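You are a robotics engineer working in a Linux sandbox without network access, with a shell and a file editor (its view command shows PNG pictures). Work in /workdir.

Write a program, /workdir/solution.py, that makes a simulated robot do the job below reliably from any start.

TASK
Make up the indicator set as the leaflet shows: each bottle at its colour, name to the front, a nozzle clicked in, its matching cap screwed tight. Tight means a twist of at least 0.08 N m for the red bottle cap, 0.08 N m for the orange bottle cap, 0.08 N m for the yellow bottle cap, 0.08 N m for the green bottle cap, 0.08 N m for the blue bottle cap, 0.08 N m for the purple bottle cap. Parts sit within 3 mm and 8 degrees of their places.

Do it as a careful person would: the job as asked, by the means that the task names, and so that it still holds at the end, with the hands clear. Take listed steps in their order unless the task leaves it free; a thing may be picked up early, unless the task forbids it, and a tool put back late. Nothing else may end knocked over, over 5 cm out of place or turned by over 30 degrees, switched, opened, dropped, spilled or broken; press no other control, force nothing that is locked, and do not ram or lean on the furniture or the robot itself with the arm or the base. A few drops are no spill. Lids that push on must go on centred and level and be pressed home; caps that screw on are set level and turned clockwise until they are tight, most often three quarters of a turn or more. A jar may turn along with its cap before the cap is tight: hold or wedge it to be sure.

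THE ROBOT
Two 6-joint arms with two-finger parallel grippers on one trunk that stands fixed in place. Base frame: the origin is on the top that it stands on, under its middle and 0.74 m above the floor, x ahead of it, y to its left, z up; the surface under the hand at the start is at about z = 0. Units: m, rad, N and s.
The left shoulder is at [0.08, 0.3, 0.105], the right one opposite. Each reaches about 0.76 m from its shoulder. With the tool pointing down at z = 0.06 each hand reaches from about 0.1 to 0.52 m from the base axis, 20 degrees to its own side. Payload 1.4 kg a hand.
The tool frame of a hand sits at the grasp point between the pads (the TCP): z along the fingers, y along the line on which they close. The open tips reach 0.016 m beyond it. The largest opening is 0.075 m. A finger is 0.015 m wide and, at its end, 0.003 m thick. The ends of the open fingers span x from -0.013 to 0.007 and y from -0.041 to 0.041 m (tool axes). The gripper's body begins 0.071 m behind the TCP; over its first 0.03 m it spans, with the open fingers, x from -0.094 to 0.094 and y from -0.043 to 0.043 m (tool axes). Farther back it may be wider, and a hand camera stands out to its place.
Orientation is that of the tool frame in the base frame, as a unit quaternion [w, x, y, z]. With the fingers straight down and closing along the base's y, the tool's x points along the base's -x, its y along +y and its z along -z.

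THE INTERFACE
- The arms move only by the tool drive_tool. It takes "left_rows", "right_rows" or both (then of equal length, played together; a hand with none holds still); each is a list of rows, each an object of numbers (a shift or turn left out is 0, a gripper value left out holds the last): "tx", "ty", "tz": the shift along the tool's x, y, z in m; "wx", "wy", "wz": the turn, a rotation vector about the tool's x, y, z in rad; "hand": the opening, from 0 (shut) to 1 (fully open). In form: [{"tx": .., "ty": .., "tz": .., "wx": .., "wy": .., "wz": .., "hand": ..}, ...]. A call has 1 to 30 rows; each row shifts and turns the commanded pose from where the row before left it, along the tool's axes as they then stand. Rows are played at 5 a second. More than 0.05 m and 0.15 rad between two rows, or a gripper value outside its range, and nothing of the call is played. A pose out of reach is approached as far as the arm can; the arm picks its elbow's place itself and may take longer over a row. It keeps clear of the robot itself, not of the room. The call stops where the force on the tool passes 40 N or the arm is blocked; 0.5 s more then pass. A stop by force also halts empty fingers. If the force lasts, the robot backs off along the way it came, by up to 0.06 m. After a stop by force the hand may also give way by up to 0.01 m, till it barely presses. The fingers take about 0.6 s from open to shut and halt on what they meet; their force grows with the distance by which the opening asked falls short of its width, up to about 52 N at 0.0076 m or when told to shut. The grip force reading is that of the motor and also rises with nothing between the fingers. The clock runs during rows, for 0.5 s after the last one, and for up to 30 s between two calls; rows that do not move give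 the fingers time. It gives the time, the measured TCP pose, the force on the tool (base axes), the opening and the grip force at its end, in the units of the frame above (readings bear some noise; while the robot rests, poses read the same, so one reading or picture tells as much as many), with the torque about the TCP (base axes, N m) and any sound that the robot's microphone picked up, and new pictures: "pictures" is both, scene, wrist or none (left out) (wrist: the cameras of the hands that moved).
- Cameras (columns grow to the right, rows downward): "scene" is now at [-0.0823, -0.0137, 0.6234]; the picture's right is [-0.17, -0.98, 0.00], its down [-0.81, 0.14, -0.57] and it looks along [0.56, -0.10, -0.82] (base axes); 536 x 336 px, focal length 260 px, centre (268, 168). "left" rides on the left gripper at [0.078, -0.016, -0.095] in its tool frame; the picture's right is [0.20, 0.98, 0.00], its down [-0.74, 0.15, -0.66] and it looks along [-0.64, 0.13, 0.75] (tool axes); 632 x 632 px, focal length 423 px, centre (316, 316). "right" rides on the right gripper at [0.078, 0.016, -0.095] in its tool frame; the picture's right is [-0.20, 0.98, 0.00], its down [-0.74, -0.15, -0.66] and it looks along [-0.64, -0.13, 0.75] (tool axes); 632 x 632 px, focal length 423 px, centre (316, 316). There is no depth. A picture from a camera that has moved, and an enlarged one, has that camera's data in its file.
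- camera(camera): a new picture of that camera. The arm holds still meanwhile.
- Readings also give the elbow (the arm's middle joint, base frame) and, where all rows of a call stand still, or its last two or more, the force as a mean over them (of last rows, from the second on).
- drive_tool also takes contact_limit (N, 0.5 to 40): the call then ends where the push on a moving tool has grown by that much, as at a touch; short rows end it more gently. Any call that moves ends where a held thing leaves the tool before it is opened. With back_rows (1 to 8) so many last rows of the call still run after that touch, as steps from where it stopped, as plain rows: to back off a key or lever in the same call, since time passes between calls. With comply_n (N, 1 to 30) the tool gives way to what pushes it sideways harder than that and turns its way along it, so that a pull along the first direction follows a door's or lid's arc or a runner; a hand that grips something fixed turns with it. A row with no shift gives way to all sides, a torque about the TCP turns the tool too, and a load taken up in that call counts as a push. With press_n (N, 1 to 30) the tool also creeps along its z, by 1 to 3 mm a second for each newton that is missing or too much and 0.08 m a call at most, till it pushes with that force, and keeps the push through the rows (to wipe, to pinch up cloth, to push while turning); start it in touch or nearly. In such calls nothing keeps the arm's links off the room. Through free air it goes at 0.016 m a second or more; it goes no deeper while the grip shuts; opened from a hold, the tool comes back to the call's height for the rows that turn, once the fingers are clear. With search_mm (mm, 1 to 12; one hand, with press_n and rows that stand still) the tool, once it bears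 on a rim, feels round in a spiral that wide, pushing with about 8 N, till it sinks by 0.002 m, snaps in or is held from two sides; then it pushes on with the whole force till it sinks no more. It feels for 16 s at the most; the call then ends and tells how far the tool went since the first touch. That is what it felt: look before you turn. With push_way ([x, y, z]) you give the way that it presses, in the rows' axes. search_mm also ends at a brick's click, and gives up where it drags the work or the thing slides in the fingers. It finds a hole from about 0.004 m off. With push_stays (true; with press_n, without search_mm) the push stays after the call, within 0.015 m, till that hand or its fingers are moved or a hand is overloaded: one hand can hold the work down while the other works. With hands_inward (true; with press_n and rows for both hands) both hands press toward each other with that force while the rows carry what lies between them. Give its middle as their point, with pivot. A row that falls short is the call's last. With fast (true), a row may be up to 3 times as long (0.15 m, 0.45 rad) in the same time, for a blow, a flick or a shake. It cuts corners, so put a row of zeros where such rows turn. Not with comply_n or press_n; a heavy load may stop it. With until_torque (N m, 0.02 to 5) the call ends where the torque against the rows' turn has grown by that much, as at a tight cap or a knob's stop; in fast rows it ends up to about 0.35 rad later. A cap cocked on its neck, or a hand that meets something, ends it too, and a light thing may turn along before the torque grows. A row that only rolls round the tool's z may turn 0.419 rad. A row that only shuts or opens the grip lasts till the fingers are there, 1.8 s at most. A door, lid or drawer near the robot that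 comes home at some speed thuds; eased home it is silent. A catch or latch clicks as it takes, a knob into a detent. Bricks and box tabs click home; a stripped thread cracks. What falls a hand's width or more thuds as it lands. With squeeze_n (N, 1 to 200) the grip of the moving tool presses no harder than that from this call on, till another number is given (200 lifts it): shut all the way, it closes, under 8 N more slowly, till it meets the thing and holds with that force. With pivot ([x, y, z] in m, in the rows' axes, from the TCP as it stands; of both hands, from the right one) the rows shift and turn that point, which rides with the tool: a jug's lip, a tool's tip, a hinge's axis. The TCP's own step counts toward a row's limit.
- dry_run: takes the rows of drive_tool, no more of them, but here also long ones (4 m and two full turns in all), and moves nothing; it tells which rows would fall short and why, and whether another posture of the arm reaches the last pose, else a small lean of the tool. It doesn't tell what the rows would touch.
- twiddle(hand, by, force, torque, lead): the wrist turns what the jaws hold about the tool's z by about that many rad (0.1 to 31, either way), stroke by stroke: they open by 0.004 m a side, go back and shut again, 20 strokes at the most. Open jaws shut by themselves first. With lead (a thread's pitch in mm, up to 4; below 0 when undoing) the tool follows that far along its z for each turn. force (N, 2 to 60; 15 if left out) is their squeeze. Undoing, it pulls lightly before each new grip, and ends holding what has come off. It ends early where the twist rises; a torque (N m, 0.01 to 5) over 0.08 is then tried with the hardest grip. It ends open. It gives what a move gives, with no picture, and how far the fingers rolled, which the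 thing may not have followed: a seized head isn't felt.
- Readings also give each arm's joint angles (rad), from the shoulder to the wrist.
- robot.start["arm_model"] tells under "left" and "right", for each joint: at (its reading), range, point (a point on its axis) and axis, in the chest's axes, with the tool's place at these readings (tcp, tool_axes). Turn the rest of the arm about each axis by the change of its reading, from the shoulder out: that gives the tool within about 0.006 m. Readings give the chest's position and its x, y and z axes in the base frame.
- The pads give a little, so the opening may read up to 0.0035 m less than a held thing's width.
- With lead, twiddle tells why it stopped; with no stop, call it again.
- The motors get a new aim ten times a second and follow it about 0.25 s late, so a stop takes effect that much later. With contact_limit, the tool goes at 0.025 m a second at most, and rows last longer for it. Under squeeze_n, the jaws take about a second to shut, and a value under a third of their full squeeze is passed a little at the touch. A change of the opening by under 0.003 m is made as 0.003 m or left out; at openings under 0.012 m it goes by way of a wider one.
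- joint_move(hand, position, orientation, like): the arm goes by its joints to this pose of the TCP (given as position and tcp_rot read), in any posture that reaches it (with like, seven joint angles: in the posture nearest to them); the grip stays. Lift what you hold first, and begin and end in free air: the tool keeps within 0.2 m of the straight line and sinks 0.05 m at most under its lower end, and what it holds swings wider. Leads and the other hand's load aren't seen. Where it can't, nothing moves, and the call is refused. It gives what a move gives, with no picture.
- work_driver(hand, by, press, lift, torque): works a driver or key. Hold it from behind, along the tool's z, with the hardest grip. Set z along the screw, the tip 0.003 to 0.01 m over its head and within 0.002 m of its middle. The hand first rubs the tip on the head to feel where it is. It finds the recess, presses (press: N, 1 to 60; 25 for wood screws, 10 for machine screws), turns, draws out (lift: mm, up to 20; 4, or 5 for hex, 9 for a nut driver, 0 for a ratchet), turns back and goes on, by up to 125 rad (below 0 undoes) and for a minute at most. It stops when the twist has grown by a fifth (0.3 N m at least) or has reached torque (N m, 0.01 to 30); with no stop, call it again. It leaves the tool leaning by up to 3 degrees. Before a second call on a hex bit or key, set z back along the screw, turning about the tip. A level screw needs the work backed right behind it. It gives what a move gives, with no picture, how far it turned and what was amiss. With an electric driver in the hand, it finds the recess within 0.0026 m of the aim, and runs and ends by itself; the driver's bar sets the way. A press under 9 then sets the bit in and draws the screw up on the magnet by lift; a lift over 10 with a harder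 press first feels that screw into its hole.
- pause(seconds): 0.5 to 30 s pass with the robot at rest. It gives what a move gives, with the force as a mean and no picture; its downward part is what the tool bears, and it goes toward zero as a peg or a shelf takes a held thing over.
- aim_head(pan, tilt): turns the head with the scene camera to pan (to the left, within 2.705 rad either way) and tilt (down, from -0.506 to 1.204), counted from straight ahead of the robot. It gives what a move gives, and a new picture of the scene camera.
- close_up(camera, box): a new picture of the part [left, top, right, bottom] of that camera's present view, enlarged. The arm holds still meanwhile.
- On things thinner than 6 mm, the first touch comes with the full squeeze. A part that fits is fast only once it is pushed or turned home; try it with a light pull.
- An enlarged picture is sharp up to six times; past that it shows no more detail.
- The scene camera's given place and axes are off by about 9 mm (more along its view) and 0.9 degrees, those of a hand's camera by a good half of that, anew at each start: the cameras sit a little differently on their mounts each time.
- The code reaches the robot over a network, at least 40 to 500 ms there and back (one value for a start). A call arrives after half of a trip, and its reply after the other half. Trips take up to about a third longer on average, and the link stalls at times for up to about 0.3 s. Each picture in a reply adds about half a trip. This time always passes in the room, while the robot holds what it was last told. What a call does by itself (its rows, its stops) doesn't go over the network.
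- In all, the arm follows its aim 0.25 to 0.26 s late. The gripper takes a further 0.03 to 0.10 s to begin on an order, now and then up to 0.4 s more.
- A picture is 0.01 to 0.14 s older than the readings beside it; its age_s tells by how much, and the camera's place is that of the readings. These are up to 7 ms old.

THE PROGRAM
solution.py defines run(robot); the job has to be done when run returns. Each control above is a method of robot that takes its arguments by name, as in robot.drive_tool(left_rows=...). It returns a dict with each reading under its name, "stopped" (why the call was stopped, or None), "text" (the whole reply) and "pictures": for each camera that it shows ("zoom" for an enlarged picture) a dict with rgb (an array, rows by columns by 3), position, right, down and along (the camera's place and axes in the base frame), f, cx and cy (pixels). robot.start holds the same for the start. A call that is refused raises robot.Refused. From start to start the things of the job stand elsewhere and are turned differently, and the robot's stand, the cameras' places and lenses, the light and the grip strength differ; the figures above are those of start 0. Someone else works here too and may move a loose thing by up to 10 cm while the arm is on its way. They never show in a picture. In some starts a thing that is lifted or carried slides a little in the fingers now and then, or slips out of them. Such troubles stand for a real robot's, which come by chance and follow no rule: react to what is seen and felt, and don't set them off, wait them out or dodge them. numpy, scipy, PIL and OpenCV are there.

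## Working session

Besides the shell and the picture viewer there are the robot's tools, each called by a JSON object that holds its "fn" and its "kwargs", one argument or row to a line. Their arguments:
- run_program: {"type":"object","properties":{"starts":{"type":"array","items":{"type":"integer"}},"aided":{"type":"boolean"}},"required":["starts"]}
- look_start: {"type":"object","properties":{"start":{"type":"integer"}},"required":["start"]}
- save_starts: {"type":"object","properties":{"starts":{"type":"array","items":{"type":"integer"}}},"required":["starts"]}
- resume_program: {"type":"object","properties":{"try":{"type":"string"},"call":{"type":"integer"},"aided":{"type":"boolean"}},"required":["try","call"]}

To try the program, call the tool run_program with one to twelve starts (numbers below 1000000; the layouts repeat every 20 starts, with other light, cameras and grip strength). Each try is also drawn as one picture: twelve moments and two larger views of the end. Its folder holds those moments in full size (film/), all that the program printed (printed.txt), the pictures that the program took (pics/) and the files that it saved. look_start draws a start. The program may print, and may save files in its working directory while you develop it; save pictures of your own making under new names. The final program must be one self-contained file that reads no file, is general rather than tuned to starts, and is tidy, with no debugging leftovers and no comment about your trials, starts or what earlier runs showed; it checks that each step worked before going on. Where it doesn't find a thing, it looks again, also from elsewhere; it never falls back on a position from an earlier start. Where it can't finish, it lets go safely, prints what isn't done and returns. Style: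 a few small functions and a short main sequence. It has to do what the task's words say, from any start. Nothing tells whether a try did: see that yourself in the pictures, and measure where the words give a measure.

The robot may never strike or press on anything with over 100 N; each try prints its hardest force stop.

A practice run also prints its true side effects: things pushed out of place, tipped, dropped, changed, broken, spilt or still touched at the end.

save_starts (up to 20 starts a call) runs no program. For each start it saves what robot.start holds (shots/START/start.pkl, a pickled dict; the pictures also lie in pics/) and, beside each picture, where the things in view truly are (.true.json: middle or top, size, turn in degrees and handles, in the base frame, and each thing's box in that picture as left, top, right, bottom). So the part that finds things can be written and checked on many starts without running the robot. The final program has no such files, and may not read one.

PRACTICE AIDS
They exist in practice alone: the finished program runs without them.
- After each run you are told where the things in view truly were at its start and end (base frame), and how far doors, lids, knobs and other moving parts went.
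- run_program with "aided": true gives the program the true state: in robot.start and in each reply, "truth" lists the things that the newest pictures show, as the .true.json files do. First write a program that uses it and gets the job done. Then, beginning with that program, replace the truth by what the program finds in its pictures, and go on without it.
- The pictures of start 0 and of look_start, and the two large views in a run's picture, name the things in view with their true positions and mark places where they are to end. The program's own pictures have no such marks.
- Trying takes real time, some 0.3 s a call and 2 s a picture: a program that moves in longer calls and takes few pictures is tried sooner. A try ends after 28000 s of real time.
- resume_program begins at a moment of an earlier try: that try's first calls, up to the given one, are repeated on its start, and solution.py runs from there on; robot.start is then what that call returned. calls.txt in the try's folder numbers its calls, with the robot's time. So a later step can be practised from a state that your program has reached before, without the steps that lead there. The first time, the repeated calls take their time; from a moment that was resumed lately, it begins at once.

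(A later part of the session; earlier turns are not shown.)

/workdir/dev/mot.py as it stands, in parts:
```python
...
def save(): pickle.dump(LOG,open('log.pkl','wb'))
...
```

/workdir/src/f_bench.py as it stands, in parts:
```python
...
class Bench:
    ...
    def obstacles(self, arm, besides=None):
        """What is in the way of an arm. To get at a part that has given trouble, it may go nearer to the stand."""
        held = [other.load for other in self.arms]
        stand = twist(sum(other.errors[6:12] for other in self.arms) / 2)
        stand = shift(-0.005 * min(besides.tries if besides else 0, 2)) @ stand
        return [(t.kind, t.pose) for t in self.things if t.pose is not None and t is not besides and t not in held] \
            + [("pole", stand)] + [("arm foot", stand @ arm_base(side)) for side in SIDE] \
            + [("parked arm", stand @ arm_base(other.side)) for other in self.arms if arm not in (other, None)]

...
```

```bash
cd /workdir && cat src/h_carry.py
```

```text
# ---------------------------------------------------------------- picking and carrying

# The point of the pads (tool frame) that meets a part, and the part's height there.
PAD = {"bottle": (-0.004, 0, 0.006), "nozzle": (0, 0, 0.013), "cap": (0, 0, 0.009)}
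GRIP_HEIGHT = {"bottle": 0.043, "nozzle": 0.0128, "cap": 0.013}
SQUEEZE = {"bottle": 25, "nozzle": 35, "cap": 30, "block": 15}
SPARE = 0.016  # how much wider than a part the fingers open
UP = shift(z=0.06)
SLANTS = np.unique(np.outer([-1, 1], [0, 10, 20, 30, 40, 50, 55, 60, 75, 90, 110, 135]))


def pinches(kind, most):
    """Tool poses with the pads at the origin, slanted by up to so many degrees about the line on which they close."""
    return turn(1, SLANTS[abs(SLANTS) <= most] * DEG) @ DOWN @ shift(*-np.array(PAD[kind]))


def grips(kind, most=135):
    """Tool poses in a part's frame."""
    sides = shift(z=GRIP_HEIGHT[kind]) @ turn(2, np.arange(4 if kind == "bottle" else 1) * np.pi / 2)
    return (sides[:, None] @ pinches(kind, most if kind == "cap" else min(most, 110))).reshape(-1, 4, 4)


def best_tools(arm, part, poses, choices, margin=0.0025):
    """For each pose of a part and each grip, the least effort and its tool pose; round parts may be spun."""
    spins = turn(2, np.arange(1 if part.kind == "bottle" else 24) * 15 * DEG)
    tools = poses[:, None, None] @ (spins @ choices[:, None])
    opening, obstacles = WIDTH[part.kind] + SPARE, arm.bench.obstacles(arm, part)
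    costs = arm.effort(tools, opening, obstacles, margin)
    fine = np.isfinite(costs)
    costs[fine] += 0.5 * arm.effort(UP @ tools[fine], opening, obstacles, 3 * margin)
    if is_sunk(poses[0]):  # a slanted wrist gives way under a push; a camera on the rack's near side sees the most
        slant = np.pi - lean(tools)
        costs += np.where(slant < 33 * DEG, 2 * slant ** 2, np.inf)
        costs += 0.2 * tools[..., :3, 0] @ arm.bench.rack.pose[:3, 0]
    best = costs.argmin(-1)[..., None]
    return np.take_along_axis(costs, best, -1)[..., 0], np.take_along_axis(tools, best[..., None, None], 2)[:, :, 0]


def free_spots(bench, part, goal, laid, count=16):
    """Poses on clear stretches of the table, on a part's way to its goal, in which it can be stood or laid."""
    points = np.array([(x, y, 0.01, MM) for x in np.arange(0.1, 0.47, 0.03) for y in np.arange(-0.45, 0.46, 0.03)])
    gaps = clearance(points[:, None], bench.obstacles(None, part), 0.09, table=False)
    detour = sum(np.linalg.norm(points[:, :2] - at(T)[:2], axis=1) for T in (part.pose, goal))
    cost, poses = np.where(gaps > 0.045, detour - 3 * gaps, np.inf), []
    turns = turn(2, np.arange(0, 360, 30) * DEG)
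    attitudes = list(turns if part.kind == "bottle" else turns[:1])
    if laid:  # with the same face up
        roll = np.round(heading(part.pose[2] * [-1, 1, 0, 0]) / (np.pi / 2)) * np.pi / 2
        attitudes += list(turns @ lying(part.kind, 0, 0, 0) @ turn(2, roll))
    if laid and part.kind != "bottle":
        attitudes += list(shift(z=0.002) @ turns @ turn(1, 15 * DEG))
    for _ in range(count):
        if np.isfinite(cost.min()):
            x, y = points[cost.argmin(), :2]
            cost[np.linalg.norm(points[:, :2] - [x, y], axis=1) < 0.055] = np.inf
            poses += list(shift(x, y) @ attitudes)
    return np.array(poses)


def at_rest(T):
    """How parts that are let go at T come to rest: one with a lean rocks back onto its foot."""
    return np.where(standing(T)[..., None, None], shift(T[..., 0, 3], T[..., 1, 3]) @ turn(2, heading(T[..., 0])), T)


@dataclass
class Plan:
    cost: float
    arm: Arm
    tool: np.ndarray  # where to grip
    spot: np.ndarray = None  # where to put the part down for another grip, if it cannot go straight to its goal


def plan_carry(bench, part, goal, detours=True):
    """The first leg of the easiest way to get a part to its goal."""
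    def offers(poses):
        """Costs and tool poses, by arm, pose and grip."""
        return map(np.array, zip(*(best_tools(arm, part, poses, grips(part.kind)) for arm in bench.arms)))

    (start, tools), (end, _) = offers(part.pose[None]), offers(goal[None])
    onward, spots = end, []
    if detours and (start + end).min() > 3:
        spots = free_spots(bench, part, goal, not standing(part.pose))
        (stops, _), index = offers(spots), np.arange(len(spots))
        restarts = stops[:, np.where(standing(spots), np.maximum.accumulate(index * (lean(spots) < DEG)), index)]
        for _ in range(3):
            remaining = (restarts + onward.min(1, keepdims=True)).min((0, 2))
            onward = np.concatenate([end, stops + 1 + remaining[:, None]], 1)
    total = start + onward
    side, spot, grip = np.unravel_index(total.argmin(), total.shape)
    return Plan(total.min(), bench.arms[side], tools[side, 0, grip], spots[spot - 1] if spot else None)


def holds(arm, kind):
    return -0.004 < arm.opening - WIDTH[kind] < 0.003


def aim(bench, arm, part, tool, opening):
    """Go above a loose part and look at it afresh. Gives the tool pose that grips it as it now lies."""
    grip = inv(part.pose) @ tool
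    arm.travel(arm.joints_for(UP @ tool), opening)
    if part not in bench.observe(arm.look()):
        part.lose()
        raise Failure(f"the {part} is not where it was")
    change, tool = untwist(inv(tool) @ part.pose @ grip), part.pose @ grip
    if np.linalg.norm(change[:3]) > 0.015 or np.linalg.norm(change[3:]) > 20 * DEG \
            or np.isinf(arm.effort(tool[None], opening, bench.obstacles(arm, part), 0)[0]):
        raise Failure(f"the {part} lies otherwise than it seemed")
    return tool


def fingertips(arm, tool):
    """The height of the fingers' lowest corner, with the tool at this pose."""
    return apply(tool, np.vstack([piece.corners for piece in finger_pieces(arm.opening)]))[:, 2].min()


def feel_table(arm, part, tool):
    """Touch the table with the fingers open round a part. That tells the hand's true height, and so how far off the
    part was when the camera saw it from above. Gives the tool pose that grips it."""
    sight = part.middle() - at(arm.tool @ arm.mount)
    if not arm.slide(shift(z=-0.035) @ tool, 0.025, contact_limit=4)["stopped"]:
        return tool
    error = fingertips(arm, arm.tool)
    if abs(error) > 0.012:
        raise Failure(f"the fingers have met something on their way to the {part}")
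    arm.correction = shift(z=-error) @ arm.correction
    change = shift(*(sight[:2] * error / sight[2]))
    part.pose = change @ part.pose
    return change @ tool


def close_in(arm, part, tool):
    """Go down from above until the open fingers are round a part, and shut them. Gives the tool pose aimed at."""
    arm.settle(UP @ tool, 0.003)
    if part.kind == "nozzle" and not standing(part.pose):  # the fingertips have to get well under its middle
        tool = shift(z=min(part.middle()[2] - 0.0065 - fingertips(arm, tool), 0)) @ tool
    height, obstacles = fingertips(arm, tool), arm.bench.obstacles(arm, part)
    if height < 0.012 and arm.gaps(arm.joints_for(shift(z=-height) @ tool)[None], arm.opening, obstacles)[0] > 0:
        tool = feel_table(arm, part, tool)
    elif arm.slide(tool, 0.025, contact_limit=8)["stopped"] and arm.tool[2, 3] > tool[2, 3] + 0.005:
        raise Failure(f"the fingers have met something on their way to the {part}")
    arm.settle(tool, 0.001)
    if apart(arm.tool, tool) > (0.004 if part.kind == "nozzle" else 0.008):
        raise Failure(f"the fingers cannot get to the {part}")
    arm.rest(opening=0, squeeze_n=SQUEEZE[part.kind])
    return tool


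def release(arm):
    """Open the fingers and draw them straight up."""
    arm.load = None
    arm.rest(opening=arm.opening + SPARE)
    arm.slide(UP @ arm.tool, 0.08)


def pick(bench, arm, part, tool):
    """Grip a loose part and lift it."""
    tool = close_in(arm, part, aim(bench, arm, part, tool, WIDTH[part.kind] + SPARE))
    if not holds(arm, part.kind):
        part.lose()
        raise Failure(f"the grip on the {part} has missed")
    arm.load, arm.hold = part, shift(*at(inv(tool) @ arm.tool) * -np.array([1, 0, 1])) @ inv(tool) @ part.pose
    arm.slide(UP @ tool, 0.06)


def ways_out(bench, part, count=8):
    """Shifts over the table after which a part is easier to grip, each with its half way, and their costs."""
    bearing, length = np.reshape(np.meshgrid(np.arange(0, 360, 15) * DEG, [0.03, 0.06, 0.09]), (2, -1))
    ways = np.array([shift(k * length * np.cos(bearing), k * length * np.sin(bearing), MM) for k in (0.2, 0.6, 1)])
    balls = balls_at(np.concatenate([np.eye(4)[None], *ways]) @ part.pose, np.array(PART_BALLS[part.kind]) * MM)
    gaps = clearance(balls, bench.obstacles(None, part), 0.06, table=False)
    now, gaps = gaps[0], gaps[1:].reshape(3, -1)
    efforts = [best_tools(arm, part, ways[-1] @ part.pose, grips(part.kind))[0].min(1) for arm in bench.arms]
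    costs = np.minimum(np.min(efforts, 0), 5) - 30 * gaps[-1] + 5 * length + 300 * np.maximum(now - gaps, 0).max(0)
    best = np.argsort(costs)[:count]
    return ways[1:, best], costs[best]


def draw_clear(bench, part):
    """Pinch a part that lies too near to something else, any way round, and draw it into the open."""
    corners, bearings, offers = np.vstack(part.bodies()), np.arange(0, 360, 15) * DEG, []
    ways, worth = ways_out(bench, part)
    heights = np.array([0, max(corners[:, 2].max() - 0.007 - part.middle()[2], 0)])
    for arm, frame in itertools.product(bench.arms, shift(*part.middle()) @ turn(2, bearings)):
        across = apply(inv(frame), corners)[:, 1]
        opening, obstacles = np.ptp(across) + SPARE / 2, bench.obstacles(arm, part)
        pads = frame @ shift(0, across.min() + np.ptp(across) / 2, heights)
        tools = (pads[:, None] @ pinches(part.kind, 50)).reshape(-1, 4, 4)
        costs = arm.effort(np.array([tools, UP @ tools]), opening, obstacles, MM).sum(0) + 2 * worth[:, None]
        if np.isfinite(costs.min()):
            costs += arm.effort(ways[:, :, None] @ tools, opening, obstacles, MM).mean(0)
        way, tool = np.unravel_index(costs.argmin(), costs.shape)
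        offers.append((costs.min() if opening < OPEN else np.inf, arm, tools[tool], opening, ways[-1, way]))
    cost, arm, tool, opening, way = min(offers, key=lambda offer: offer[0])
    if np.isinf(cost):
        raise NoWay(f"the {part} cannot be gripped where it is")
    close_in(arm, part, aim(bench, arm, part, tool, opening))
    if part.kind == "bottle" and abs(part.pose[2, :2]).min() > 0.5:  # on an edge; let go askew, it tips onto a face
        way = way @ part.pose @ turn(2, 18 * DEG) @ inv(part.pose)
    arm.slide(way @ arm.tool, 0.025, contact_limit=8)
    release(arm)
    part.pose = way @ part.pose
    part.lose()


def way_for_block(bench, part, riders):
    """The shift of the block that gives most room to a part right beside it; None if there is no call for one."""
    block, points = bench.block, box(np.linspace(-20, 20, 5), np.linspace(-135, 135, 28), [8])
    bearing, length = np.reshape(np.meshgrid(np.arange(0, 360, 15) * DEG, [0.02, 0.037]), (2, -1))
    ways = np.c_[length * np.cos(bearing), length * np.sin(bearing), 0 * length] - bench.block_shift
    balls = balls_at(shift(*np.multiply.outer(ways, np.linspace(0, 1, 4)).swapaxes(0, 1)) @ block.pose,
                     np.insert(points, 3, 0, axis=1))
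    others = [(kind, pose) for kind, pose in bench.obstacles(None, part) if all(pose is not t.pose for t in riders)]
    room = clearance(balls, [(part.kind, part.pose)], 0.05, table=False)
    rest = clearance(balls, others, 0.02, table=False)
    gain = room[:, -1] - room[:, 0] - 0.6 * sum(gaps[:, 0] ** 0.5 - gaps.min(1) ** 0.5 for gaps in (room, rest))
    if room[0, 0] < 0.015 and gain.max() > 0.008:
        return shift(*ways[gain.argmax()])


def slide_block(bench, part):
    """Slide the block a little along the table if it is in the way of a part. Whether it has been tried."""
    block = bench.block
    riders = [thing for thing in bench.loose() if thing.pose is not None and BLOCK_TOP in bench.tops(thing.middle())]
    if block.pose is None or part in riders or np.vstack(part.bodies())[:, 2].min() > 0.004:
        return False
    way = way_for_block(bench, part, riders)
    if way is None:
        return False
    tools = (block.pose @ shift(0, np.arange(-2, 3) * HOLE_PITCH, 0.02))[:, None] @ turn(2, np.array([-90, 90]) * DEG)
    tools = (tools.reshape(-1, 1, 4, 4) @ turn(1, np.array([-20, 0, 20]) * DEG) @ DOWN).reshape(-1, 4, 4)
    costs = np.array([arm.effort(np.array([UP @ tools, tools, way @ tools]), 0.06, bench.obstacles(arm, block), MM)
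                      for arm in bench.arms]).sum(1) + 3 * apart(tools, block.pose)
    side, best = np.unravel_index(costs.argmin(), costs.shape)
    if np.isinf(costs.min()):
        return False
    arm = bench.arms[side]
    arm.travel(arm.joints_for(UP @ tools[best]), 0.06)
    arm.look()
    close_in(arm, block, tools[best])
    before = arm.tool
    if abs(arm.opening - 0.039) < 0.004:
        arm.slide(way @ before, 0.025, contact_limit=10)
    moved = (at(arm.tool) - at(before)) * [1, 1, 0]
    release(arm)
    bench.block_shift += moved
    for thing in riders:
        thing.pose, thing.sharpness = shift(*moved) @ thing.pose, 0
    bench.observe(arm.look())
    return True


def measure_hold(arm, view):
    """Find how the part sits in the fingers; it may have slid or swung."""
    part, tool = arm.load, arm.tool
    pieces = shape("nozzle", "shaded") if part.kind == "nozzle" else part.pieces()
    pads = tool @ shift(*PAD[part.kind])
    best = Fit(None, -1, 0)
    for slides, swings in [([0], [0]), (np.arange(-9, 13, 3), np.arange(-24, 25, 6))]:
        poses = [shift(z=-slide * MM) @ pads @ turn(1, swing * DEG) @ inv(pads) @ part.pose
                 for slide in slides for swing in swings]
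        T, _ = search(pieces, poses, view, 0, 0.002)
        found = fit(pieces, T, [view], spread_in(pads, T, [1.5, 0.5, 2.5], [1, 4, 1]), 3 * MM)
        if found.score > best.score + 0.15:
            best = found
        if best.score > 0.75:
            break
    if best.score > 0.6:
        part.pose, arm.hold = best.pose, inv(tool) @ best.pose


def bring(arm, goal):
    """Carry the part to above its goal. Gives the view from there, and the goal, spun to suit the arm."""
    part = arm.load
    for _ in range(3):
        hold = arm.hold
        costs, tools = best_tools(arm, part, goal[None], inv(hold)[None], MM)
        if np.isinf(costs[0, 0]):
            raise NoWay(f"the {part} cannot be taken to its place as it is held")
        arm.travel(arm.joints_for(UP @ tools[0, 0]))
        view = arm.look()
        if part.kind != "nozzle" or lean(hold) > 145 * DEG:  # held askew, its outline tells too little
            measure_hold(arm, view)
        if lean(inv(hold) @ arm.hold) < 6 * DEG:
            break
    return view, tools[0, 0] @ hold


def lower(arm, goal, height, tolerance):
    """Line the held part up this high over its goal, and lower it until it touches."""
    T = goal @ inv(arm.hold)
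    arm.settle(shift(z=arm.tool[2, 3] - T[2, 3]) @ T, 0.003)
    if not arm.slide(shift(z=height + MM) @ T, 0.025, contact_limit=5)["stopped"]:
        arm.settle(shift(z=height) @ T, tolerance)
        arm.slide(shift(z=-0.006) @ T, 0.015, contact_limit=5)


def put_down(bench, arm, spot, slack=0.008):
    part = arm.load
    view, spot = bring(arm, spot)
    bench.observe(view)
    lower(arm, spot, 0.008, 0.003)
    if part.pose[2, 3] > spot[2, 3] + slack:
        raise Failure(f"the {part} cannot be got down to the table")
    release(arm)
    part.pose, part.sharpness = at_rest(shift(*(at(part.pose) - at(spot)) * [1, 1, 0]) @ spot), 0


def back_off(arm, outward):
    """Raise a hand over the bottles, and move it this far away from its own shoulder."""
    if arm.shut and not arm.load:
        arm.rest(opening=arm.opening + SPARE)
    if arm.tool[2, 3] < CRUISE + 0.04 or outward:
        away = outward * unit((at(arm.tool) - at(arm_base(arm.side)))[:2])
        arm.slide(shift(*away, max(CRUISE + 0.05 - arm.tool[2, 3], 0)) @ arm.tool, 0.06)


def set_aside(bench, arm, tilt):
    """Put the held part down on the nearest clear spot, tilted by this much more if it must be."""
    part = arm.load
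    spots = shift(z=abs(tilt) * 0.02) @ free_spots(bench, part, part.pose, True, 30) @ turn(1, tilt)
    costs, _ = best_tools(arm, part, spots, inv(arm.hold)[None])
    put_down(bench, arm, spots[(costs[:, 0] + 4 * apart(spots, arm.tool) + 2 * lean(spots)).argmin()], 0.02)


def recover(bench):
    """After a step that has failed: get the hands clear, and put down what they hold."""
    for arm in bench.arms:
        for outward, tilt in ((0, 0), (0.02, 0), (0.02, 0.3), (0.04, -0.3), (0.02, 0.6), (0.02, -0.6)):
            with suppress(Failure):
                back_off(arm, outward)
                if arm.load:
                    set_aside(bench, arm, tilt)
                break
        if arm.load:
            raise Failure(f"the {arm.load} cannot be put down")


def read_name(bench, bottle):
    """Look round a bottle until it is known which face bears its name."""
    for _ in range(5):
        if bottle.pose is None or bottle.faces[0] > 0.3 or (bottle.faces[1:] < -0.3).all():
            return
        normals = -(bottle.pose @ turn(2, np.flatnonzero(bottle.faces > -0.3) * np.pi / 2))[:, :3, 0]
        bench.observe(look_at(bench, bottle.middle(), lambda eyes: 3 * ramp(eyes @ normals.T, 0.2, 0.45).sum(1)))


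def fetch(bench, part, goal):
    """Get a part into a hand that can take it to its goal, by way of the table if need be. Gives that arm."""
    for _ in range(7):
        survey(bench)
        if part.kind == "bottle":
            read_name(bench, part)
        if part.pose is None:
            raise Failure(f"the {part} is not to be found")
        if slide_block(bench, part):
            continue
        plan = plan_carry(bench, part, goal)
        if np.isinf(plan.cost):
            draw_clear(bench, part)
            continue
        pick(bench, plan.arm, part, plan.tool)
        if plan.spot is None:
            return plan.arm
        put_down(bench, plan.arm, plan.spot)
    raise Failure(f"the {part} cannot be got to its place")
```

```bash
cd /workdir && cat src/i_steps.py src/z_main.py
```

```text
# ---------------------------------------------------------------- the leaflet's steps

# How far above its final place a part meets the rim that it has to enter, and below what height it is surely in.
ENTRY = {"bottle": RACK_TOP - SOCKET_FLOOR, "nozzle": STEM, "cap": 0.012}
INSIDE = {"bottle": 0.005, "nozzle": -STEM, "cap": 0.0095}
SEATING_FORCE = {"bottle": 8, "nozzle": 25, "cap": 5}
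TWIST, TURN_STEP = 0.2, 7.5 * DEG  # N m on a cap, well over what makes it tight; its turn from row to row


def rise_of(bench, part, view):
    """How far above its place the view shows a part: infinite if it is askew or not there, None if hidden."""
    view, pieces = bench.view_of(part, part.pose, view), part.pieces(True)
    T, _ = search(pieces, shift(z=np.arange(0, 11, 2) * MM) @ part.pose, view, 0, 2 * MM)
    found = fit(pieces, T, [view], spread([0.8, 0.8, 3], [3, 3, 3]), 3 * MM)
    if found.shown > 0.4:
        return (at(found.pose) - at(part.pose))[2] if found.score > 0.45 and lean(found.pose) < 8 * DEG else np.inf


def feel_in(bench, arm, goal, reach):
    """Lower the held part to its place, feeling this far (mm) round for the way in. Whether it has gone in."""
    part, clicks = arm.load, bench.clicks
    short = 0.6 * MM * (part.kind == "nozzle")  # as it is pushed, it moves a little along the tool's x
    lower(arm, shift(*-short * arm.tool[:3, 0]) @ goal, ENTRY[part.kind] + 0.005, 0.0009)
    touched = part.pose[2, 3] - goal[2, 3]
    if bench.clicks == clicks and touched > INSIDE[part.kind]:
        arm.rest(2, search_mm=reach, **arm.pressing(SEATING_FORCE[part.kind]))
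    return bench.clicks > clicks or -0.008 < part.pose[2, 3] - goal[2, 3] < max(INSIDE[part.kind], touched - 0.003)


def set_in(bench, part, goal):
    """Fetch a part and set it into or onto its place. Gives the arm that has done it."""
    arm = fetch(bench, part, goal)
    for reach in (4, 7, 7):
        _, goal = bring(arm, goal)
        if not holds(arm, part.kind):
            raise Failure(f"the {part} has slid in the fingers")
        if feel_in(bench, arm, goal, reach):
            release(arm)
            part.pose, part.placed = goal, True
            return arm
        arm.slide(UP @ goal @ inv(arm.hold), 0.04)
    raise Failure(f"the {part} does not go into its place")


def take_hold(arm, part, tool):
    """Grip a part at its place in the set."""
    arm.travel(arm.joints_for(UP @ tool), WIDTH[part.kind] + SPARE)
    arm.look()
    close_in(arm, part, tool)
    if not holds(arm, part.kind):
        part.lose()
        raise Failure(f"the {part} is not in its place")


def rack_bottle(bench, i):
    bottle = bench.bottles[i]
    arm = set_in(bench, bottle, bench.place("bottle", i))
    bottle.done = (rise_of(bench, bottle, arm.look()) or 0) < 0.006
    if not bottle.done:
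        bottle.lose()
        raise Failure(f"the {bottle} does not stand in its socket")


def share_out_nozzles(bench):
    """Give each open bottle a nozzle, so that as many as can be go straight from their places."""
    def cost(nozzle, goal):
        if nozzle.pose is None:
            return 20
        return min(plan_carry(bench, nozzle, goal, False).cost, 6) - 9 * (apart(nozzle.pose, goal) < 0.015)

    wanted = [i for i, nozzle in enumerate(bench.nozzles) if not nozzle.placed]
    loose = [bench.nozzles[i] for i in wanted]
    costs = [[cost(nozzle, bench.place("nozzle", i)) - 0.1 * i * nozzle.tries for nozzle in loose] for i in wanted]
    for i, k in zip(wanted, linear_sum_assignment(costs)[1]):
        bench.nozzles[i] = loose[k]


def press_home(bench, nozzle):
    """Push on a nozzle that is in its neck but has not clicked, with a higher grip. Whether it is home."""
    offers = [(arm, *best_tools(arm, nozzle, nozzle.pose[None], grips("nozzle", 20))) for arm in bench.arms]
    arm, costs, tools = min(offers, key=lambda offer: offer[1].min())
    if np.isinf(costs.min()):
        raise NoWay("there is no room to push the nozzle home")
    take_hold(arm, nozzle, shift(z=0.004) @ tools[0, costs.argmin()])
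    clicks = bench.clicks
    arm.rest(2, search_mm=5, **arm.pressing(30))
    release(arm)
    return bench.clicks > clicks or (rise_of(bench, nozzle, arm.look()) or np.inf) < 0.003


def fit_nozzle(bench, i):
    goal, clicks = bench.place("nozzle", i), bench.clicks
    if not bench.nozzles[i].placed:
        survey(bench)
        share_out_nozzles(bench)
    nozzle = bench.nozzles[i]
    if nozzle.pose is None or apart(nozzle.pose, goal) > 0.015:
        set_in(bench, nozzle, goal)
    nozzle.pose, nozzle.placed = goal, True
    nozzle.done = bench.clicks > clicks or press_home(bench, nozzle)
    if not nozzle.done:
        nozzle.lose()
        raise Failure("the nozzle has not clicked in")


def longest_stroke(bench, cap, way):
    """The arm that can turn a cap the farthest in one grip (way 1 is clockwise), and that stroke's tool poses."""
    offers, opening = [], WIDTH["cap"] + SPARE
    for arm, grip in itertools.product(bench.arms, grips("cap", 20)):
        obstacles = bench.obstacles(arm, cap)
        tools = shift(z=2 * MM) @ cap.pose @ turn(2, -way * np.arange(96) * TURN_STEP) @ grip
        costs = arm.effort(tools, opening, obstacles, 0.003)
        costs[joint_room(arm.joints_for(tools)) < 0.1] = np.inf
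        for start in np.flatnonzero(np.isfinite(arm.effort(UP @ tools[:48], opening, obstacles, 0.008))):
            run = list(itertools.takewhile(np.isfinite, costs[start:start + 31]))
            if len(run) > 5:
                gain = len(run) - 6 * np.mean(run) - 3 * apart(arm.tool, cap.pose)
                offers.append((gain, arm, tools[start:start + len(run)]))
    if not offers:
        raise NoWay(f"there is no room to turn the {cap}")
    return max(offers, key=lambda offer: offer[0])[1:]


def stroke(arm, tools):
    """Turn the gripped cap along the tool poses until it resists. Gives the pose reached, and whether it resists."""
    level = shift(z=arm.tool[2, 3] - tools[0, 2, 3])
    reply = arm.drive([arm.reading_for(level @ T) for T in tools[1:]], until_torque=TWIST, **arm.pressing(3))
    reached = np.linalg.norm(tools[:, :3, :3] - arm.tool[:3, :3], axis=(1, 2)).argmin()
    return reached, "torque" in (reply["stopped"] or "")


def turn_cap(bench, cap, angle):
    """Turn a cap clockwise, stroke by stroke, by the angle or until it also resists a fresh grip.
    Gives whether it has resisted, and the view of it afterwards."""
    arm, tools = longest_stroke(bench, cap, np.sign(angle))
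    take_hold(arm, cap, tools[0])
    left, resisted = abs(angle), False
    while True:
        reached, resists = stroke(arm, tools)
        left -= max(reached, 4) * TURN_STEP
        cap.turned += np.sign(angle) * reached * TURN_STEP
        arm.rest(opening=WIDTH["cap"] + SPARE)
        arm.drive([arm.reading_for(T) for T in tools[reached::-1][:30]])
        tight = resisted and resists and reached <= 3
        if tight or left < 0:
            arm.slide(UP @ tools[0], 0.08)
            return tight, arm.look()
        resisted = resists
        arm.settle(tools[0], 0.001)
        arm.rest(opening=0, squeeze_n=SQUEEZE["cap"])


def screw_cap(bench, i):
    cap = bench.caps[i]
    if not cap.placed:
        set_in(bench, cap, bench.place("cap", i))
        cap.turned = 0
    tight, view = turn_cap(bench, cap, 8 * np.pi)
    cap.done = tight and (cap.turned > 3 * np.pi or (rise_of(bench, cap, view) or np.inf) < 0.002)
    if not cap.done and cap.tries % 2:  # it is cocked: undo it, to set it on afresh
        turn_cap(bench, cap, -min(cap.turned, 4 * np.pi) - np.pi / 2)
        cap.lose()
    if not cap.done:
        raise Failure(f"the {cap} has not screwed down")


def check_bottles(bench):
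    """Look the rack over from the head. A bottle that is missing, or faces the wrong way, is to be done again."""
    view = zoom_on(bench, apply(bench.rack.pose, box([-50, 30], [-190, 190], [0, 120])))
    rack = bench.rack.pose
    found = fit(bench.rack.pieces(), rack, [bench.view_of(bench.rack, rack, view)], spread_in(view.pose, rack, 3, 0.3))
    view.pose = rack @ inv(found.pose) @ view.pose
    for bottle, nozzle in zip(bench.bottles, bench.nozzles):
        if not bottle.done or nozzle.placed:
            continue
        if rise_of(bench, bottle, view) == np.inf and not wears(view, bottle.pose, bottle.colour):
            bottle.lose()
        elif read_faces(bench.view_of(bottle, bottle.pose, view), bottle.pose)[0] < -0.5:
            bottle.placed = bottle.done = False
            bottle.weigh_faces([-3, 0, 0, 0])


def work_through(bench, step, parts, bases):
    """Do a step at each colour whose base is ready, trying again where it fails."""
    for part in parts:
        part.searched = False
    for _ in range(5):
        wanted = [i for i in range(6) if bases[i].done and not parts[i].done]
        for i in wanted:
            try:
                step(bench, i)
            except Failure as failure:
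                print(f"Trouble at {COLOURS[i]}: {failure}.")
                parts[i].tries += 1
                for arm in bench.arms:
                    arm.shunned += [arm.q] * bool(arm.tool[2, 3] < 0.17)
                recover(bench)
        if wanted and not all(nozzle.placed for nozzle in bench.nozzles):
            with suppress(Failure):
                check_bottles(bench)


def finish(bench):
    """Let go of what is still held, get the hands clear and tell what is not done."""
    for arm in bench.arms:
        with suppress(Failure):
            if arm.load:
                arm.slide(shift(z=-arm.load.pose[2, 3]) @ arm.tool, 0.025, contact_limit=4)
                release(arm)
        with suppress(Failure):
            arm.park()
    undone = [f"{colour} {part.kind}" for parts in (bench.bottles, bench.nozzles, bench.caps)
              for colour, part in zip(COLOURS, parts) if not part.done]
    print("Not done: " + ", ".join(undone) + "." if undone else "The indicator set is made up.")


def run(robot):
    bench = Bench(robot)
    try:
        get_ready(bench)
        for _ in range(2):
            work_through(bench, rack_bottle, bench.bottles, [bench.rack] * 6)
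            work_through(bench, fit_nozzle, bench.nozzles, bench.bottles)
            work_through(bench, screw_cap, bench.caps, bench.nozzles)
    except Failure as failure:
        print(f"Cannot go on: {failure}.")
    finish(bench)
```

```bash
cd /workdir && cp -r src /tmp/src_old10 && sed -i 's/min(besides.tries if besides else 0, 2)/min(besides.tries if besides else 0, 3)/' src/f_bench.py && cat src/*.py > solution.py && python3 -m py_compile solution.py && wc -l solution.py && grep -n "open(\|pickle\|print(\|truth\|start [0-9]" solution.py; python3 -m pyflakes solution.py 2>&1 | head; ls runs | tail -5
```

```text
1854 solution.py
1820:                print(f"Trouble at {COLOURS[i]}: {failure}.")
1841:    print("Not done: " + ", ".join(undone) + "." if undone else "The indicator set is made up.")
1853:        print(f"Cannot go on: {failure}.")
python3.13: No module named pyflakes
031_start83
031_start84
031_start88
031_start90
031_start96
```

{"fn": "run_program", "kwargs": {
  "starts": [101,107,109,112,114,119]
}}

```text
start 101: the program ran to its end; ended at 1574 s after 716 calls; force stops 0; side effects: none; picture: runs/032_start101/film.png
truly, at the start (base frame, m): red dropper bottle middle [0.52, 0.228, 0.038], turned -146.0 degrees; orange dropper bottle middle [0.287, 0.195, 0.038], turned -122.0 degrees; yellow dropper bottle middle [0.375, 0.367, 0.038], turned 67.0 degrees; green dropper bottle middle [0.276, 0.354, 0.038], turned -95.0 degrees; blue dropper bottle middle [0.376, 0.237, 0.038], turned -60.0 degrees; purple dropper bottle middle [0.294, 0.301, 0.038], turned -91.0 degrees; orange bottle cap middle [0.452, -0.351, 0.02], turned -98.0 degrees; yellow bottle cap middle [0.23, -0.255, 0.02], turned -106.0 degrees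; green bottle cap middle [0.369, -0.459, 0.02], turned -65.0 degrees; blue bottle cap middle [0.316, -0.365, 0.02], turned -59.0 degrees; dropper nozzle middle [0.416, -0.227, 0.008], turned -43.0 degrees; purple bottle cap middle [0.276, -0.3, 0.02], turned -73.0 degrees; leaflet middle [0.569, -0.035, 0.133], turned -94.0 degrees; nozzle block middle [0.402, -0.004, 0.008], turned -87.0 degrees
truly, at the end (base frame, m): red dropper bottle middle [0.28, 0.083, 0.043], turned -88.0 degrees; orange dropper bottle middle [0.28, 0.025, 0.043], turned -90.0 degrees; yellow dropper bottle middle [0.28, -0.033, 0.043], turned -91.0 degrees; green dropper bottle middle [0.28, -0.091, 0.043], turned -89.0 degrees; blue dropper bottle middle [0.28, -0.149, 0.043], turned -91.0 degrees; purple dropper bottle middle [0.28, -0.207, 0.043], turned -88.0 degrees; dropper nozzle middle [0.28, 0.025, 0.089], turned -42.0 degrees; red bottle cap middle [0.28, 0.083, 0.089], turned -32.0 degrees; dropper nozzle middle [0.28, 0.083, 0.089], turned -167.0 degrees; orange bottle cap middle [0.28, 0.025, 0.089], turned -41.0 degrees; dropper nozzle middle [0.28, -0.033, 0.089], turned -92.0 degrees; yellow bottle cap middle [0.28, -0.033, 0.089], turned 146.0 degrees; dropper nozzle middle [0.28, -0.207, 0.089], turned -106.0 degrees; green bottle cap middle [0.28, -0.091, 0.089], turned -14.0 degrees; dropper nozzle middle [0.28, -0.149, 0.089], turned -90.0 degrees; blue bottle cap middle [0.28, -0.149, 0.089], turned -30.0 degrees
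The indicator set is made up.

start 107: the program ran to its end; ended at 1586 s after 786 calls; force stops 0; side effects: none; picture: runs/032_start107/film.png
truly, at the start (base frame, m): red dropper bottle middle [0.45, 0.276, 0.038], turned -101.0 degrees; orange dropper bottle middle [0.347, 0.161, 0.038], turned -104.0 degrees; yellow dropper bottle middle [0.371, 0.379, 0.038], turned -64.0 degrees; green dropper bottle middle [0.311, 0.321, 0.038], turned -99.0 degrees; blue dropper bottle middle [0.404, 0.169, 0.038], turned -81.0 degrees; purple dropper bottle middle [0.353, 0.244, 0.038], turned 56.0 degrees; dropper nozzle middle [0.402, 0.095, 0.008], turned 136.0 degrees; dropper nozzle middle [0.336, 0.017, 0.024], turned -84.0 degrees; orange bottle cap middle [0.27, -0.331, 0.02], turned -79.0 degrees; yellow bottle cap middle [0.21, -0.348, 0.02], turned -68.0 degrees; dropper nozzle middle [0.345, -0.072, 0.024], turned -84.0 degrees; green bottle cap middle [0.474, -0.419, 0.02], turned -90.0 degrees; dropper nozzle middle [0.349, -0.117, 0.024], turned -84.0 degrees; blue bottle cap middle [0.238, -0.28, 0.02], turned -50.0 degrees; purple bottle cap middle [0.338, -0.316, 0.02], turned -122.0 degrees; nozzle block middle [0.343, -0.05, 0.008], turned -84.0 degrees
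truly, at the end (base frame, m): red dropper bottle middle [0.28, 0.083, 0.043], turned -91.0 degrees; orange dropper bottle middle [0.28, 0.025, 0.043], turned -89.0 degrees; yellow dropper bottle middle [0.28, -0.033, 0.043], turned -92.0 degrees; green dropper bottle middle [0.28, -0.091, 0.043], turned -89.0 degrees; blue dropper bottle middle [0.28, -0.149, 0.043], turned -91.0 degrees; purple dropper bottle middle [0.28, -0.207, 0.043], turned -91.0 degrees; dropper nozzle middle [0.28, -0.032, 0.089], turned 177.0 degrees; red bottle cap middle [0.28, 0.083, 0.089], turned -78.0 degrees; dropper nozzle middle [0.28, 0.083, 0.088], turned -77.0 degrees; orange bottle cap middle [0.28, 0.025, 0.089], turned 10.0 degrees; dropper nozzle middle [0.28, 0.025, 0.089], turned -89.0 degrees; yellow bottle cap middle [0.28, -0.033, 0.089], turned 85.0 degrees; dropper nozzle middle [0.28, -0.207, 0.089], turned -107.0 degrees; green bottle cap middle [0.28, -0.091, 0.089], turned -12.0 degrees; dropper nozzle middle [0.28, -0.149, 0.089], turned -77.0 degrees; blue bottle cap middle [0.28, -0.149, 0.089], turned 27.0 degrees
Trouble at orange: the orange cap cannot be taken to its place as it is held.
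Trouble at yellow: the yellow cap cannot be taken to its place as it is held.
The indicator set is made up.

start 109: the program ran to its end; ended at 1705 s after 847 calls; force stops 0; side effects: none; picture: runs/032_start109/film.png
truly, at the start (base frame, m): red dropper bottle middle [0.464, 0.23, 0.038], turned -89.0 degrees; orange dropper bottle middle [0.188, 0.157, 0.038], turned -75.0 degrees; yellow dropper bottle middle [0.462, 0.153, 0.038], turned 50.0 degrees; green dropper bottle middle [0.257, 0.184, 0.038], turned 32.0 degrees; blue dropper bottle middle [0.365, 0.149, 0.038], turned -83.0 degrees; purple dropper bottle middle [0.203, 0.097, 0.038], turned -84.0 degrees; dropper nozzle middle [0.364, 0.063, 0.024], turned -68.0 degrees; red bottle cap middle [0.295, -0.566, 0.013], turned -51.0 degrees; dropper nozzle middle [0.381, 0.022, 0.024], turned -68.0 degrees; orange bottle cap middle [0.347, -0.322, 0.02], turned -126.0 degrees; dropper nozzle middle [0.398, -0.02, 0.024], turned -68.0 degrees; yellow bottle cap middle [0.281, -0.381, 0.013], turned -140.0 degrees; dropper nozzle middle [0.415, -0.062, 0.024], turned -68.0 degrees; green bottle cap middle [0.413, -0.474, 0.02], turned -110.0 degrees; dropper nozzle middle [0.432, -0.103, 0.024], turned -68.0 degrees; blue bottle cap middle [0.256, -0.501, 0.013], turned 0.0 degrees
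truly, at the end (base frame, m): red dropper bottle middle [0.28, 0.033, 0.043], turned -90.0 degrees; orange dropper bottle middle [0.28, -0.025, 0.043], turned -90.0 degrees; yellow dropper bottle middle [0.28, -0.083, 0.043], turned -90.0 degrees; green dropper bottle middle [0.28, -0.141, 0.043], turned -91.0 degrees; blue dropper bottle middle [0.28, -0.199, 0.043], turned -89.0 degrees; purple dropper bottle middle [0.28, -0.257, 0.043], turned -88.0 degrees; dropper nozzle middle [0.28, 0.033, 0.089], turned -45.0 degrees; red bottle cap middle [0.28, 0.033, 0.089], turned -58.0 degrees; dropper nozzle middle [0.28, -0.025, 0.089], turned -97.0 degrees; orange bottle cap middle [0.28, -0.025, 0.089], turned 20.0 degrees; dropper nozzle middle [0.28, -0.141, 0.088], turned -75.0 degrees; yellow bottle cap middle [0.28, -0.083, 0.089], turned -173.0 degrees; dropper nozzle middle [0.28, -0.257, 0.089], turned 0.0 degrees; green bottle cap middle [0.28, -0.141, 0.089], turned -63.0 degrees; dropper nozzle middle [0.28, -0.083, 0.089], turned -59.0 degrees; blue bottle cap middle [0.28, -0.199, 0.089], turned 122.0 degrees
Trouble at red: the red bottle lies otherwise than it seemed.
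Trouble at orange: the nozzle does not go into its place.
The indicator set is made up.

start 112: the program ran to its end; ended at 1405 s after 682 calls; force stops 0; side effects: none; picture: runs/032_start112/film.png
truly, at the start (base frame, m): red dropper bottle middle [0.404, 0.21, 0.038], turned -89.0 degrees; orange dropper bottle middle [0.2, 0.198, 0.038], turned 7.0 degrees; yellow dropper bottle middle [0.397, 0.268, 0.038], turned -139.0 degrees; green dropper bottle middle [0.305, 0.368, 0.038], turned -55.0 degrees; blue dropper bottle middle [0.298, 0.155, 0.038], turned 10.0 degrees; purple dropper bottle middle [0.177, 0.281, 0.038], turned -86.0 degrees; orange bottle cap middle [0.417, -0.28, 0.02], turned -113.0 degrees; yellow bottle cap middle [0.369, -0.226, 0.02], turned -128.0 degrees; blue bottle cap middle [0.268, -0.345, 0.02], turned -89.0 degrees; purple bottle cap middle [0.321, -0.364, 0.02], turned -74.0 degrees; leaflet middle [0.556, -0.169, 0.133], turned -91.0 degrees; nozzle block middle [0.376, -0.023, 0.008], turned -107.0 degrees
truly, at the end (base frame, m): red dropper bottle middle [0.23, 0.083, 0.043], turned -88.0 degrees; orange dropper bottle middle [0.23, 0.025, 0.043], turned -88.0 degrees; yellow dropper bottle middle [0.23, -0.033, 0.043], turned -89.0 degrees; green dropper bottle middle [0.23, -0.091, 0.043], turned -88.0 degrees; blue dropper bottle middle [0.23, -0.149, 0.043], turned -88.0 degrees; purple dropper bottle middle [0.23, -0.207, 0.043], turned -89.0 degrees; dropper nozzle middle [0.23, 0.083, 0.089], turned -164.0 degrees; red bottle cap middle [0.23, 0.083, 0.089], turned 7.0 degrees; dropper nozzle middle [0.23, 0.025, 0.089], turned -117.0 degrees; orange bottle cap middle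 [0.23, 0.025, 0.089], turned -129.0 degrees; dropper nozzle middle [0.23, -0.033, 0.089], turned -102.0 degrees; yellow bottle cap middle [0.23, -0.033, 0.089], turned -113.0 degrees; dropper nozzle middle [0.23, -0.149, 0.089], turned -58.0 degrees; green bottle cap middle [0.23, -0.091, 0.089], turned -82.0 degrees; dropper nozzle middle [0.23, -0.091, 0.089], turned -89.0 degrees; blue bottle cap middle [0.23, -0.149, 0.089], turned -58.0 degrees
Trouble at green: the nozzle lies otherwise than it seemed.
The indicator set is made up.

start 114: the program ran to its end; ended at 1592 s after 800 calls; force stops 0; side effects: none; picture: runs/032_start114/film.png
truly, at the start (base frame, m): red dropper bottle middle [0.469, 0.277, 0.038], turned -59.0 degrees; orange dropper bottle middle [0.28, 0.16, 0.038], turned -103.0 degrees; yellow dropper bottle middle [0.398, 0.251, 0.038], turned -93.0 degrees; green dropper bottle middle [0.178, 0.228, 0.038], turned -91.0 degrees; blue dropper bottle middle [0.383, 0.162, 0.038], turned -10.0 degrees; purple dropper bottle middle [0.281, 0.22, 0.038], turned 70.0 degrees; orange bottle cap middle [0.48, -0.315, 0.02], turned -67.0 degrees; yellow bottle cap middle [0.198, -0.299, 0.02], turned -97.0 degrees; green bottle cap middle [0.411, -0.366, 0.013], turned 177.0 degrees; dropper nozzle middle [0.391, -0.155, 0.024], turned -77.0 degrees; blue bottle cap middle [0.354, -0.324, 0.02], turned -80.0 degrees; dropper nozzle middle [0.395, -0.269, 0.008], turned 143.0 degrees; purple bottle cap middle [0.264, -0.365, 0.02], turned -119.0 degrees; nozzle block middle [0.375, -0.09, 0.008], turned -77.0 degrees; leaflet middle [0.578, -0.029, 0.133], turned -81.0 degrees
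truly, at the end (base frame, m): red dropper bottle middle [0.28, 0.083, 0.043], turned -90.0 degrees; orange dropper bottle middle [0.28, 0.025, 0.043], turned -90.0 degrees; yellow dropper bottle middle [0.28, -0.033, 0.043], turned -90.0 degrees; green dropper bottle middle [0.28, -0.091, 0.043], turned -88.0 degrees; blue dropper bottle middle [0.28, -0.149, 0.043], turned -89.0 degrees; purple dropper bottle middle [0.28, -0.207, 0.043], turned -90.0 degrees; dropper nozzle middle [0.28, 0.083, 0.089], turned -150.0 degrees; red bottle cap middle [0.28, 0.083, 0.089], turned 16.0 degrees; dropper nozzle middle [0.28, -0.149, 0.089], turned -44.0 degrees; orange bottle cap middle [0.28, 0.025, 0.089], turned -23.0 degrees; dropper nozzle middle [0.28, -0.207, 0.089], turned 102.0 degrees; yellow bottle cap middle [0.28, -0.033, 0.089], turned -172.0 degrees; dropper nozzle middle [0.28, -0.091, 0.088], turned -59.0 degrees; green bottle cap middle [0.28, -0.091, 0.089], turned -29.0 degrees; dropper nozzle middle [0.28, -0.033, 0.089], turned -106.0 degrees; blue bottle cap middle [0.28, -0.149, 0.089], turned -89.0 degrees
Trouble at blue: the nozzle does not go into its place.
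The indicator set is made up.

start 119: the program ran to its end; ended at 1573 s after 803 calls; force stops 0; side effects: none; picture: runs/032_start119/film.png
truly, at the start (base frame, m): red dropper bottle middle [0.322, 0.255, 0.038], turned -63.0 degrees; orange dropper bottle middle [0.212, 0.17, 0.038], turned -174.0 degrees; yellow dropper bottle middle [0.452, 0.304, 0.038], turned -76.0 degrees; green dropper bottle middle [0.375, 0.328, 0.038], turned -95.0 degrees; blue dropper bottle middle [0.285, 0.153, 0.038], turned -129.0 degrees; purple dropper bottle middle [0.213, 0.229, 0.038], turned 27.0 degrees; dropper nozzle middle [0.346, 0.111, 0.008], turned 149.0 degrees; dropper nozzle middle [0.318, -0.025, 0.024], turned -99.0 degrees; orange bottle cap middle [0.322, -0.368, 0.013], turned 45.0 degrees; dropper nozzle middle [0.311, -0.069, 0.024], turned -99.0 degrees; yellow bottle cap middle [0.26, -0.308, 0.013], turned -152.0 degrees; dropper nozzle middle [0.304, -0.114, 0.024], turned -99.0 degrees; dropper nozzle middle [0.297, -0.158, 0.024], turned -99.0 degrees; blue bottle cap middle [0.23, -0.371, 0.02], turned -71.0 degrees; dropper nozzle middle [0.276, -0.242, 0.007], turned -130.0 degrees; purple bottle cap middle [0.314, -0.311, 0.02], turned -105.0 degrees
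truly, at the end (base frame, m): red dropper bottle middle [0.23, 0.083, 0.043], turned -88.0 degrees; orange dropper bottle middle [0.23, 0.025, 0.043], turned -90.0 degrees; yellow dropper bottle middle [0.23, -0.033, 0.043], turned -88.0 degrees; green dropper bottle middle [0.23, -0.091, 0.043], turned -89.0 degrees; blue dropper bottle middle [0.23, -0.149, 0.043], turned -91.0 degrees; purple dropper bottle middle [0.23, -0.207, 0.043], turned -89.0 degrees; dropper nozzle middle [0.23, 0.025, 0.089], turned -155.0 degrees; red bottle cap middle [0.23, 0.083, 0.089], turned -10.0 degrees; dropper nozzle middle [0.23, -0.207, 0.089], turned -45.0 degrees; orange bottle cap middle [0.23, 0.025, 0.089], turned 137.0 degrees; dropper nozzle middle [0.231, -0.033, 0.089], turned -120.0 degrees; yellow bottle cap middle [0.23, -0.033, 0.089], turned -32.0 degrees; dropper nozzle middle [0.23, -0.149, 0.089], turned -109.0 degrees; green bottle cap middle [0.23, -0.091, 0.089], turned -65.0 degrees; dropper nozzle middle [0.23, -0.091, 0.089], turned -134.0 degrees; blue bottle cap middle [0.23, -0.149, 0.089], turned -27.0 degrees
The indicator set is made up.
```

```bash
cd /workdir && ls runs/032_start101 runs/032_start101/film | head -50; python3 -c "
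from PIL import Image
print(Image.open('runs/032_start101/film.png').size)"
```

```text
runs/032_start101:
calls.txt
film
film.png
pics
printed.txt
solution.py

runs/032_start101/film:
00_0s.png
01_48s.png
02_87s.png
03_140s.png
04_237s.png
05_371s.png
06_514s.png
07_715s.png
08_882s.png
09_1096s.png
10_1283s.png
11_1574s.png
(1280, 1000)
```

View /workdir/runs/032_start101/film.png

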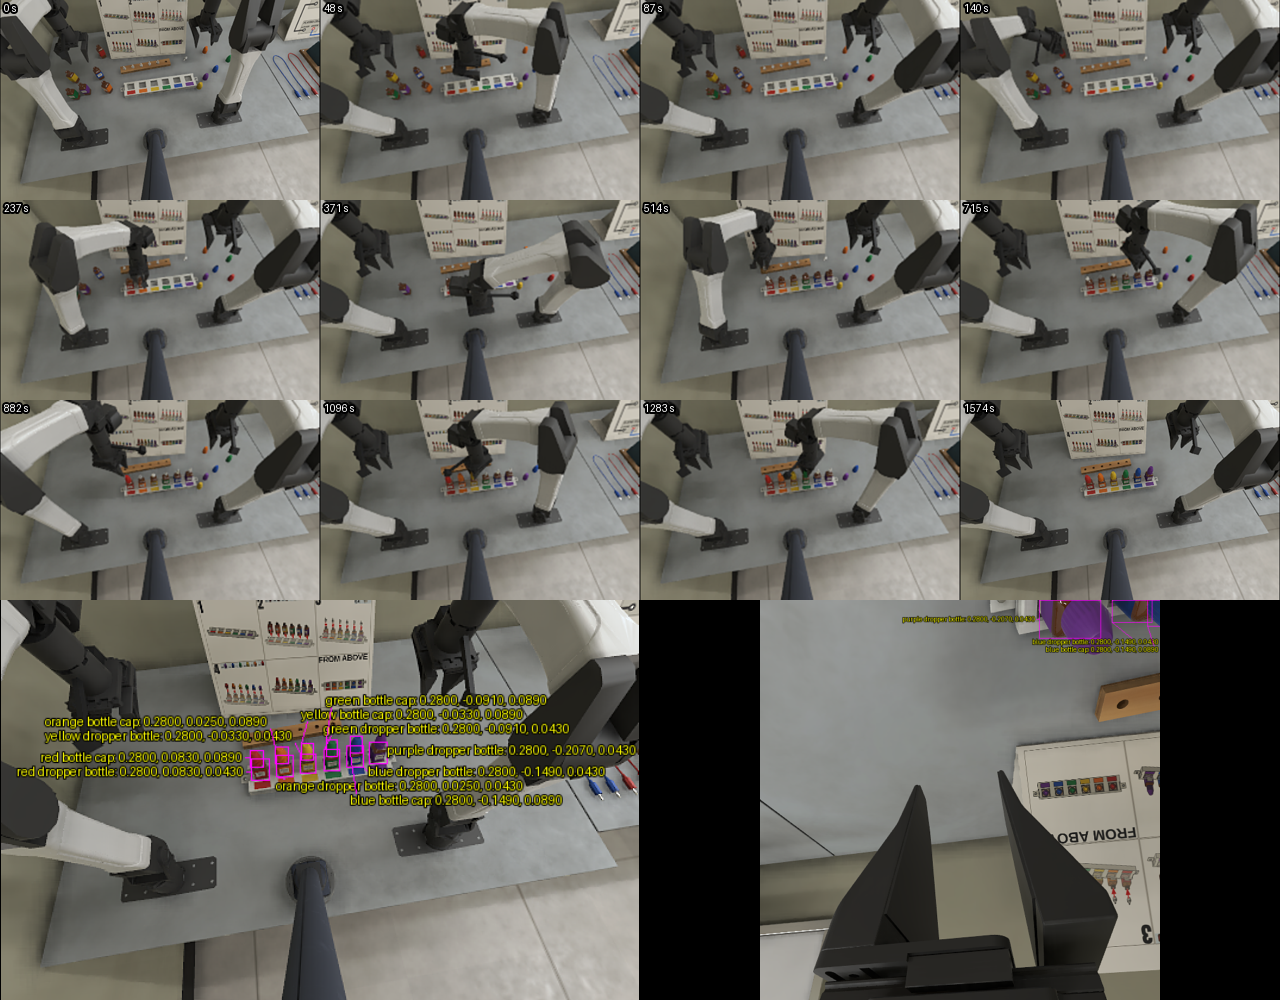

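```bash
cd /workdir && cat > dev/lastpics.py <<'E'
import sys,glob
from PIL import Image, ImageDraw
runs=sys.argv[1:]
W=Image.new('RGB',(632*3,632*((len(runs)+2)//3)))
for k,r in enumerate(runs):
    fs=sorted(glob.glob(f'runs/{r}/pics/*.png'),key=lambda f:int(f.split('/')[-1].split('_')[0]))
    im=Image.open(fs[-1]).convert('RGB'); ImageDraw.Draw(im).text((5,5),r+' '+fs[-1].split('/')[-1],fill='yellow')
    W.paste(im,(632*(k%3),632*(k//3)))
W.save('/tmp/a.png')
E
python3 dev/lastpics.py 032_start101 032_start107 032_start109 032_start112 032_start114 032_start119; tail -25 runs/032_start101/calls.txt | cut -c1-200
```

```text
692 1517.8 s drive_tool
693 1519.0 s drive_tool
694 1525.3 s drive_tool
695 1526.4 s drive_tool
696 1527.4 s drive_tool
697 1528.5 s drive_tool
698 1529.5 s drive_tool
699 1531.4 s drive_tool
700 1537.5 s drive_tool
701 1538.8 s drive_tool
702 1545.0 s drive_tool
703 1546.1 s drive_tool
704 1547.2 s drive_tool
705 1549.0 s drive_tool
706 1554.3 s drive_tool
707 1555.6 s drive_tool
708 1560.3 s drive_tool
709 1561.3 s drive_tool
710 1563.2 s drive_tool
711 1564.5 s drive_tool
712 1565.8 s drive_tool
713 1566.8 s drive_tool
714 1568.5 s drive_tool
715 1569.5 s drive_tool
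716 1573.8 s drive_tool
```

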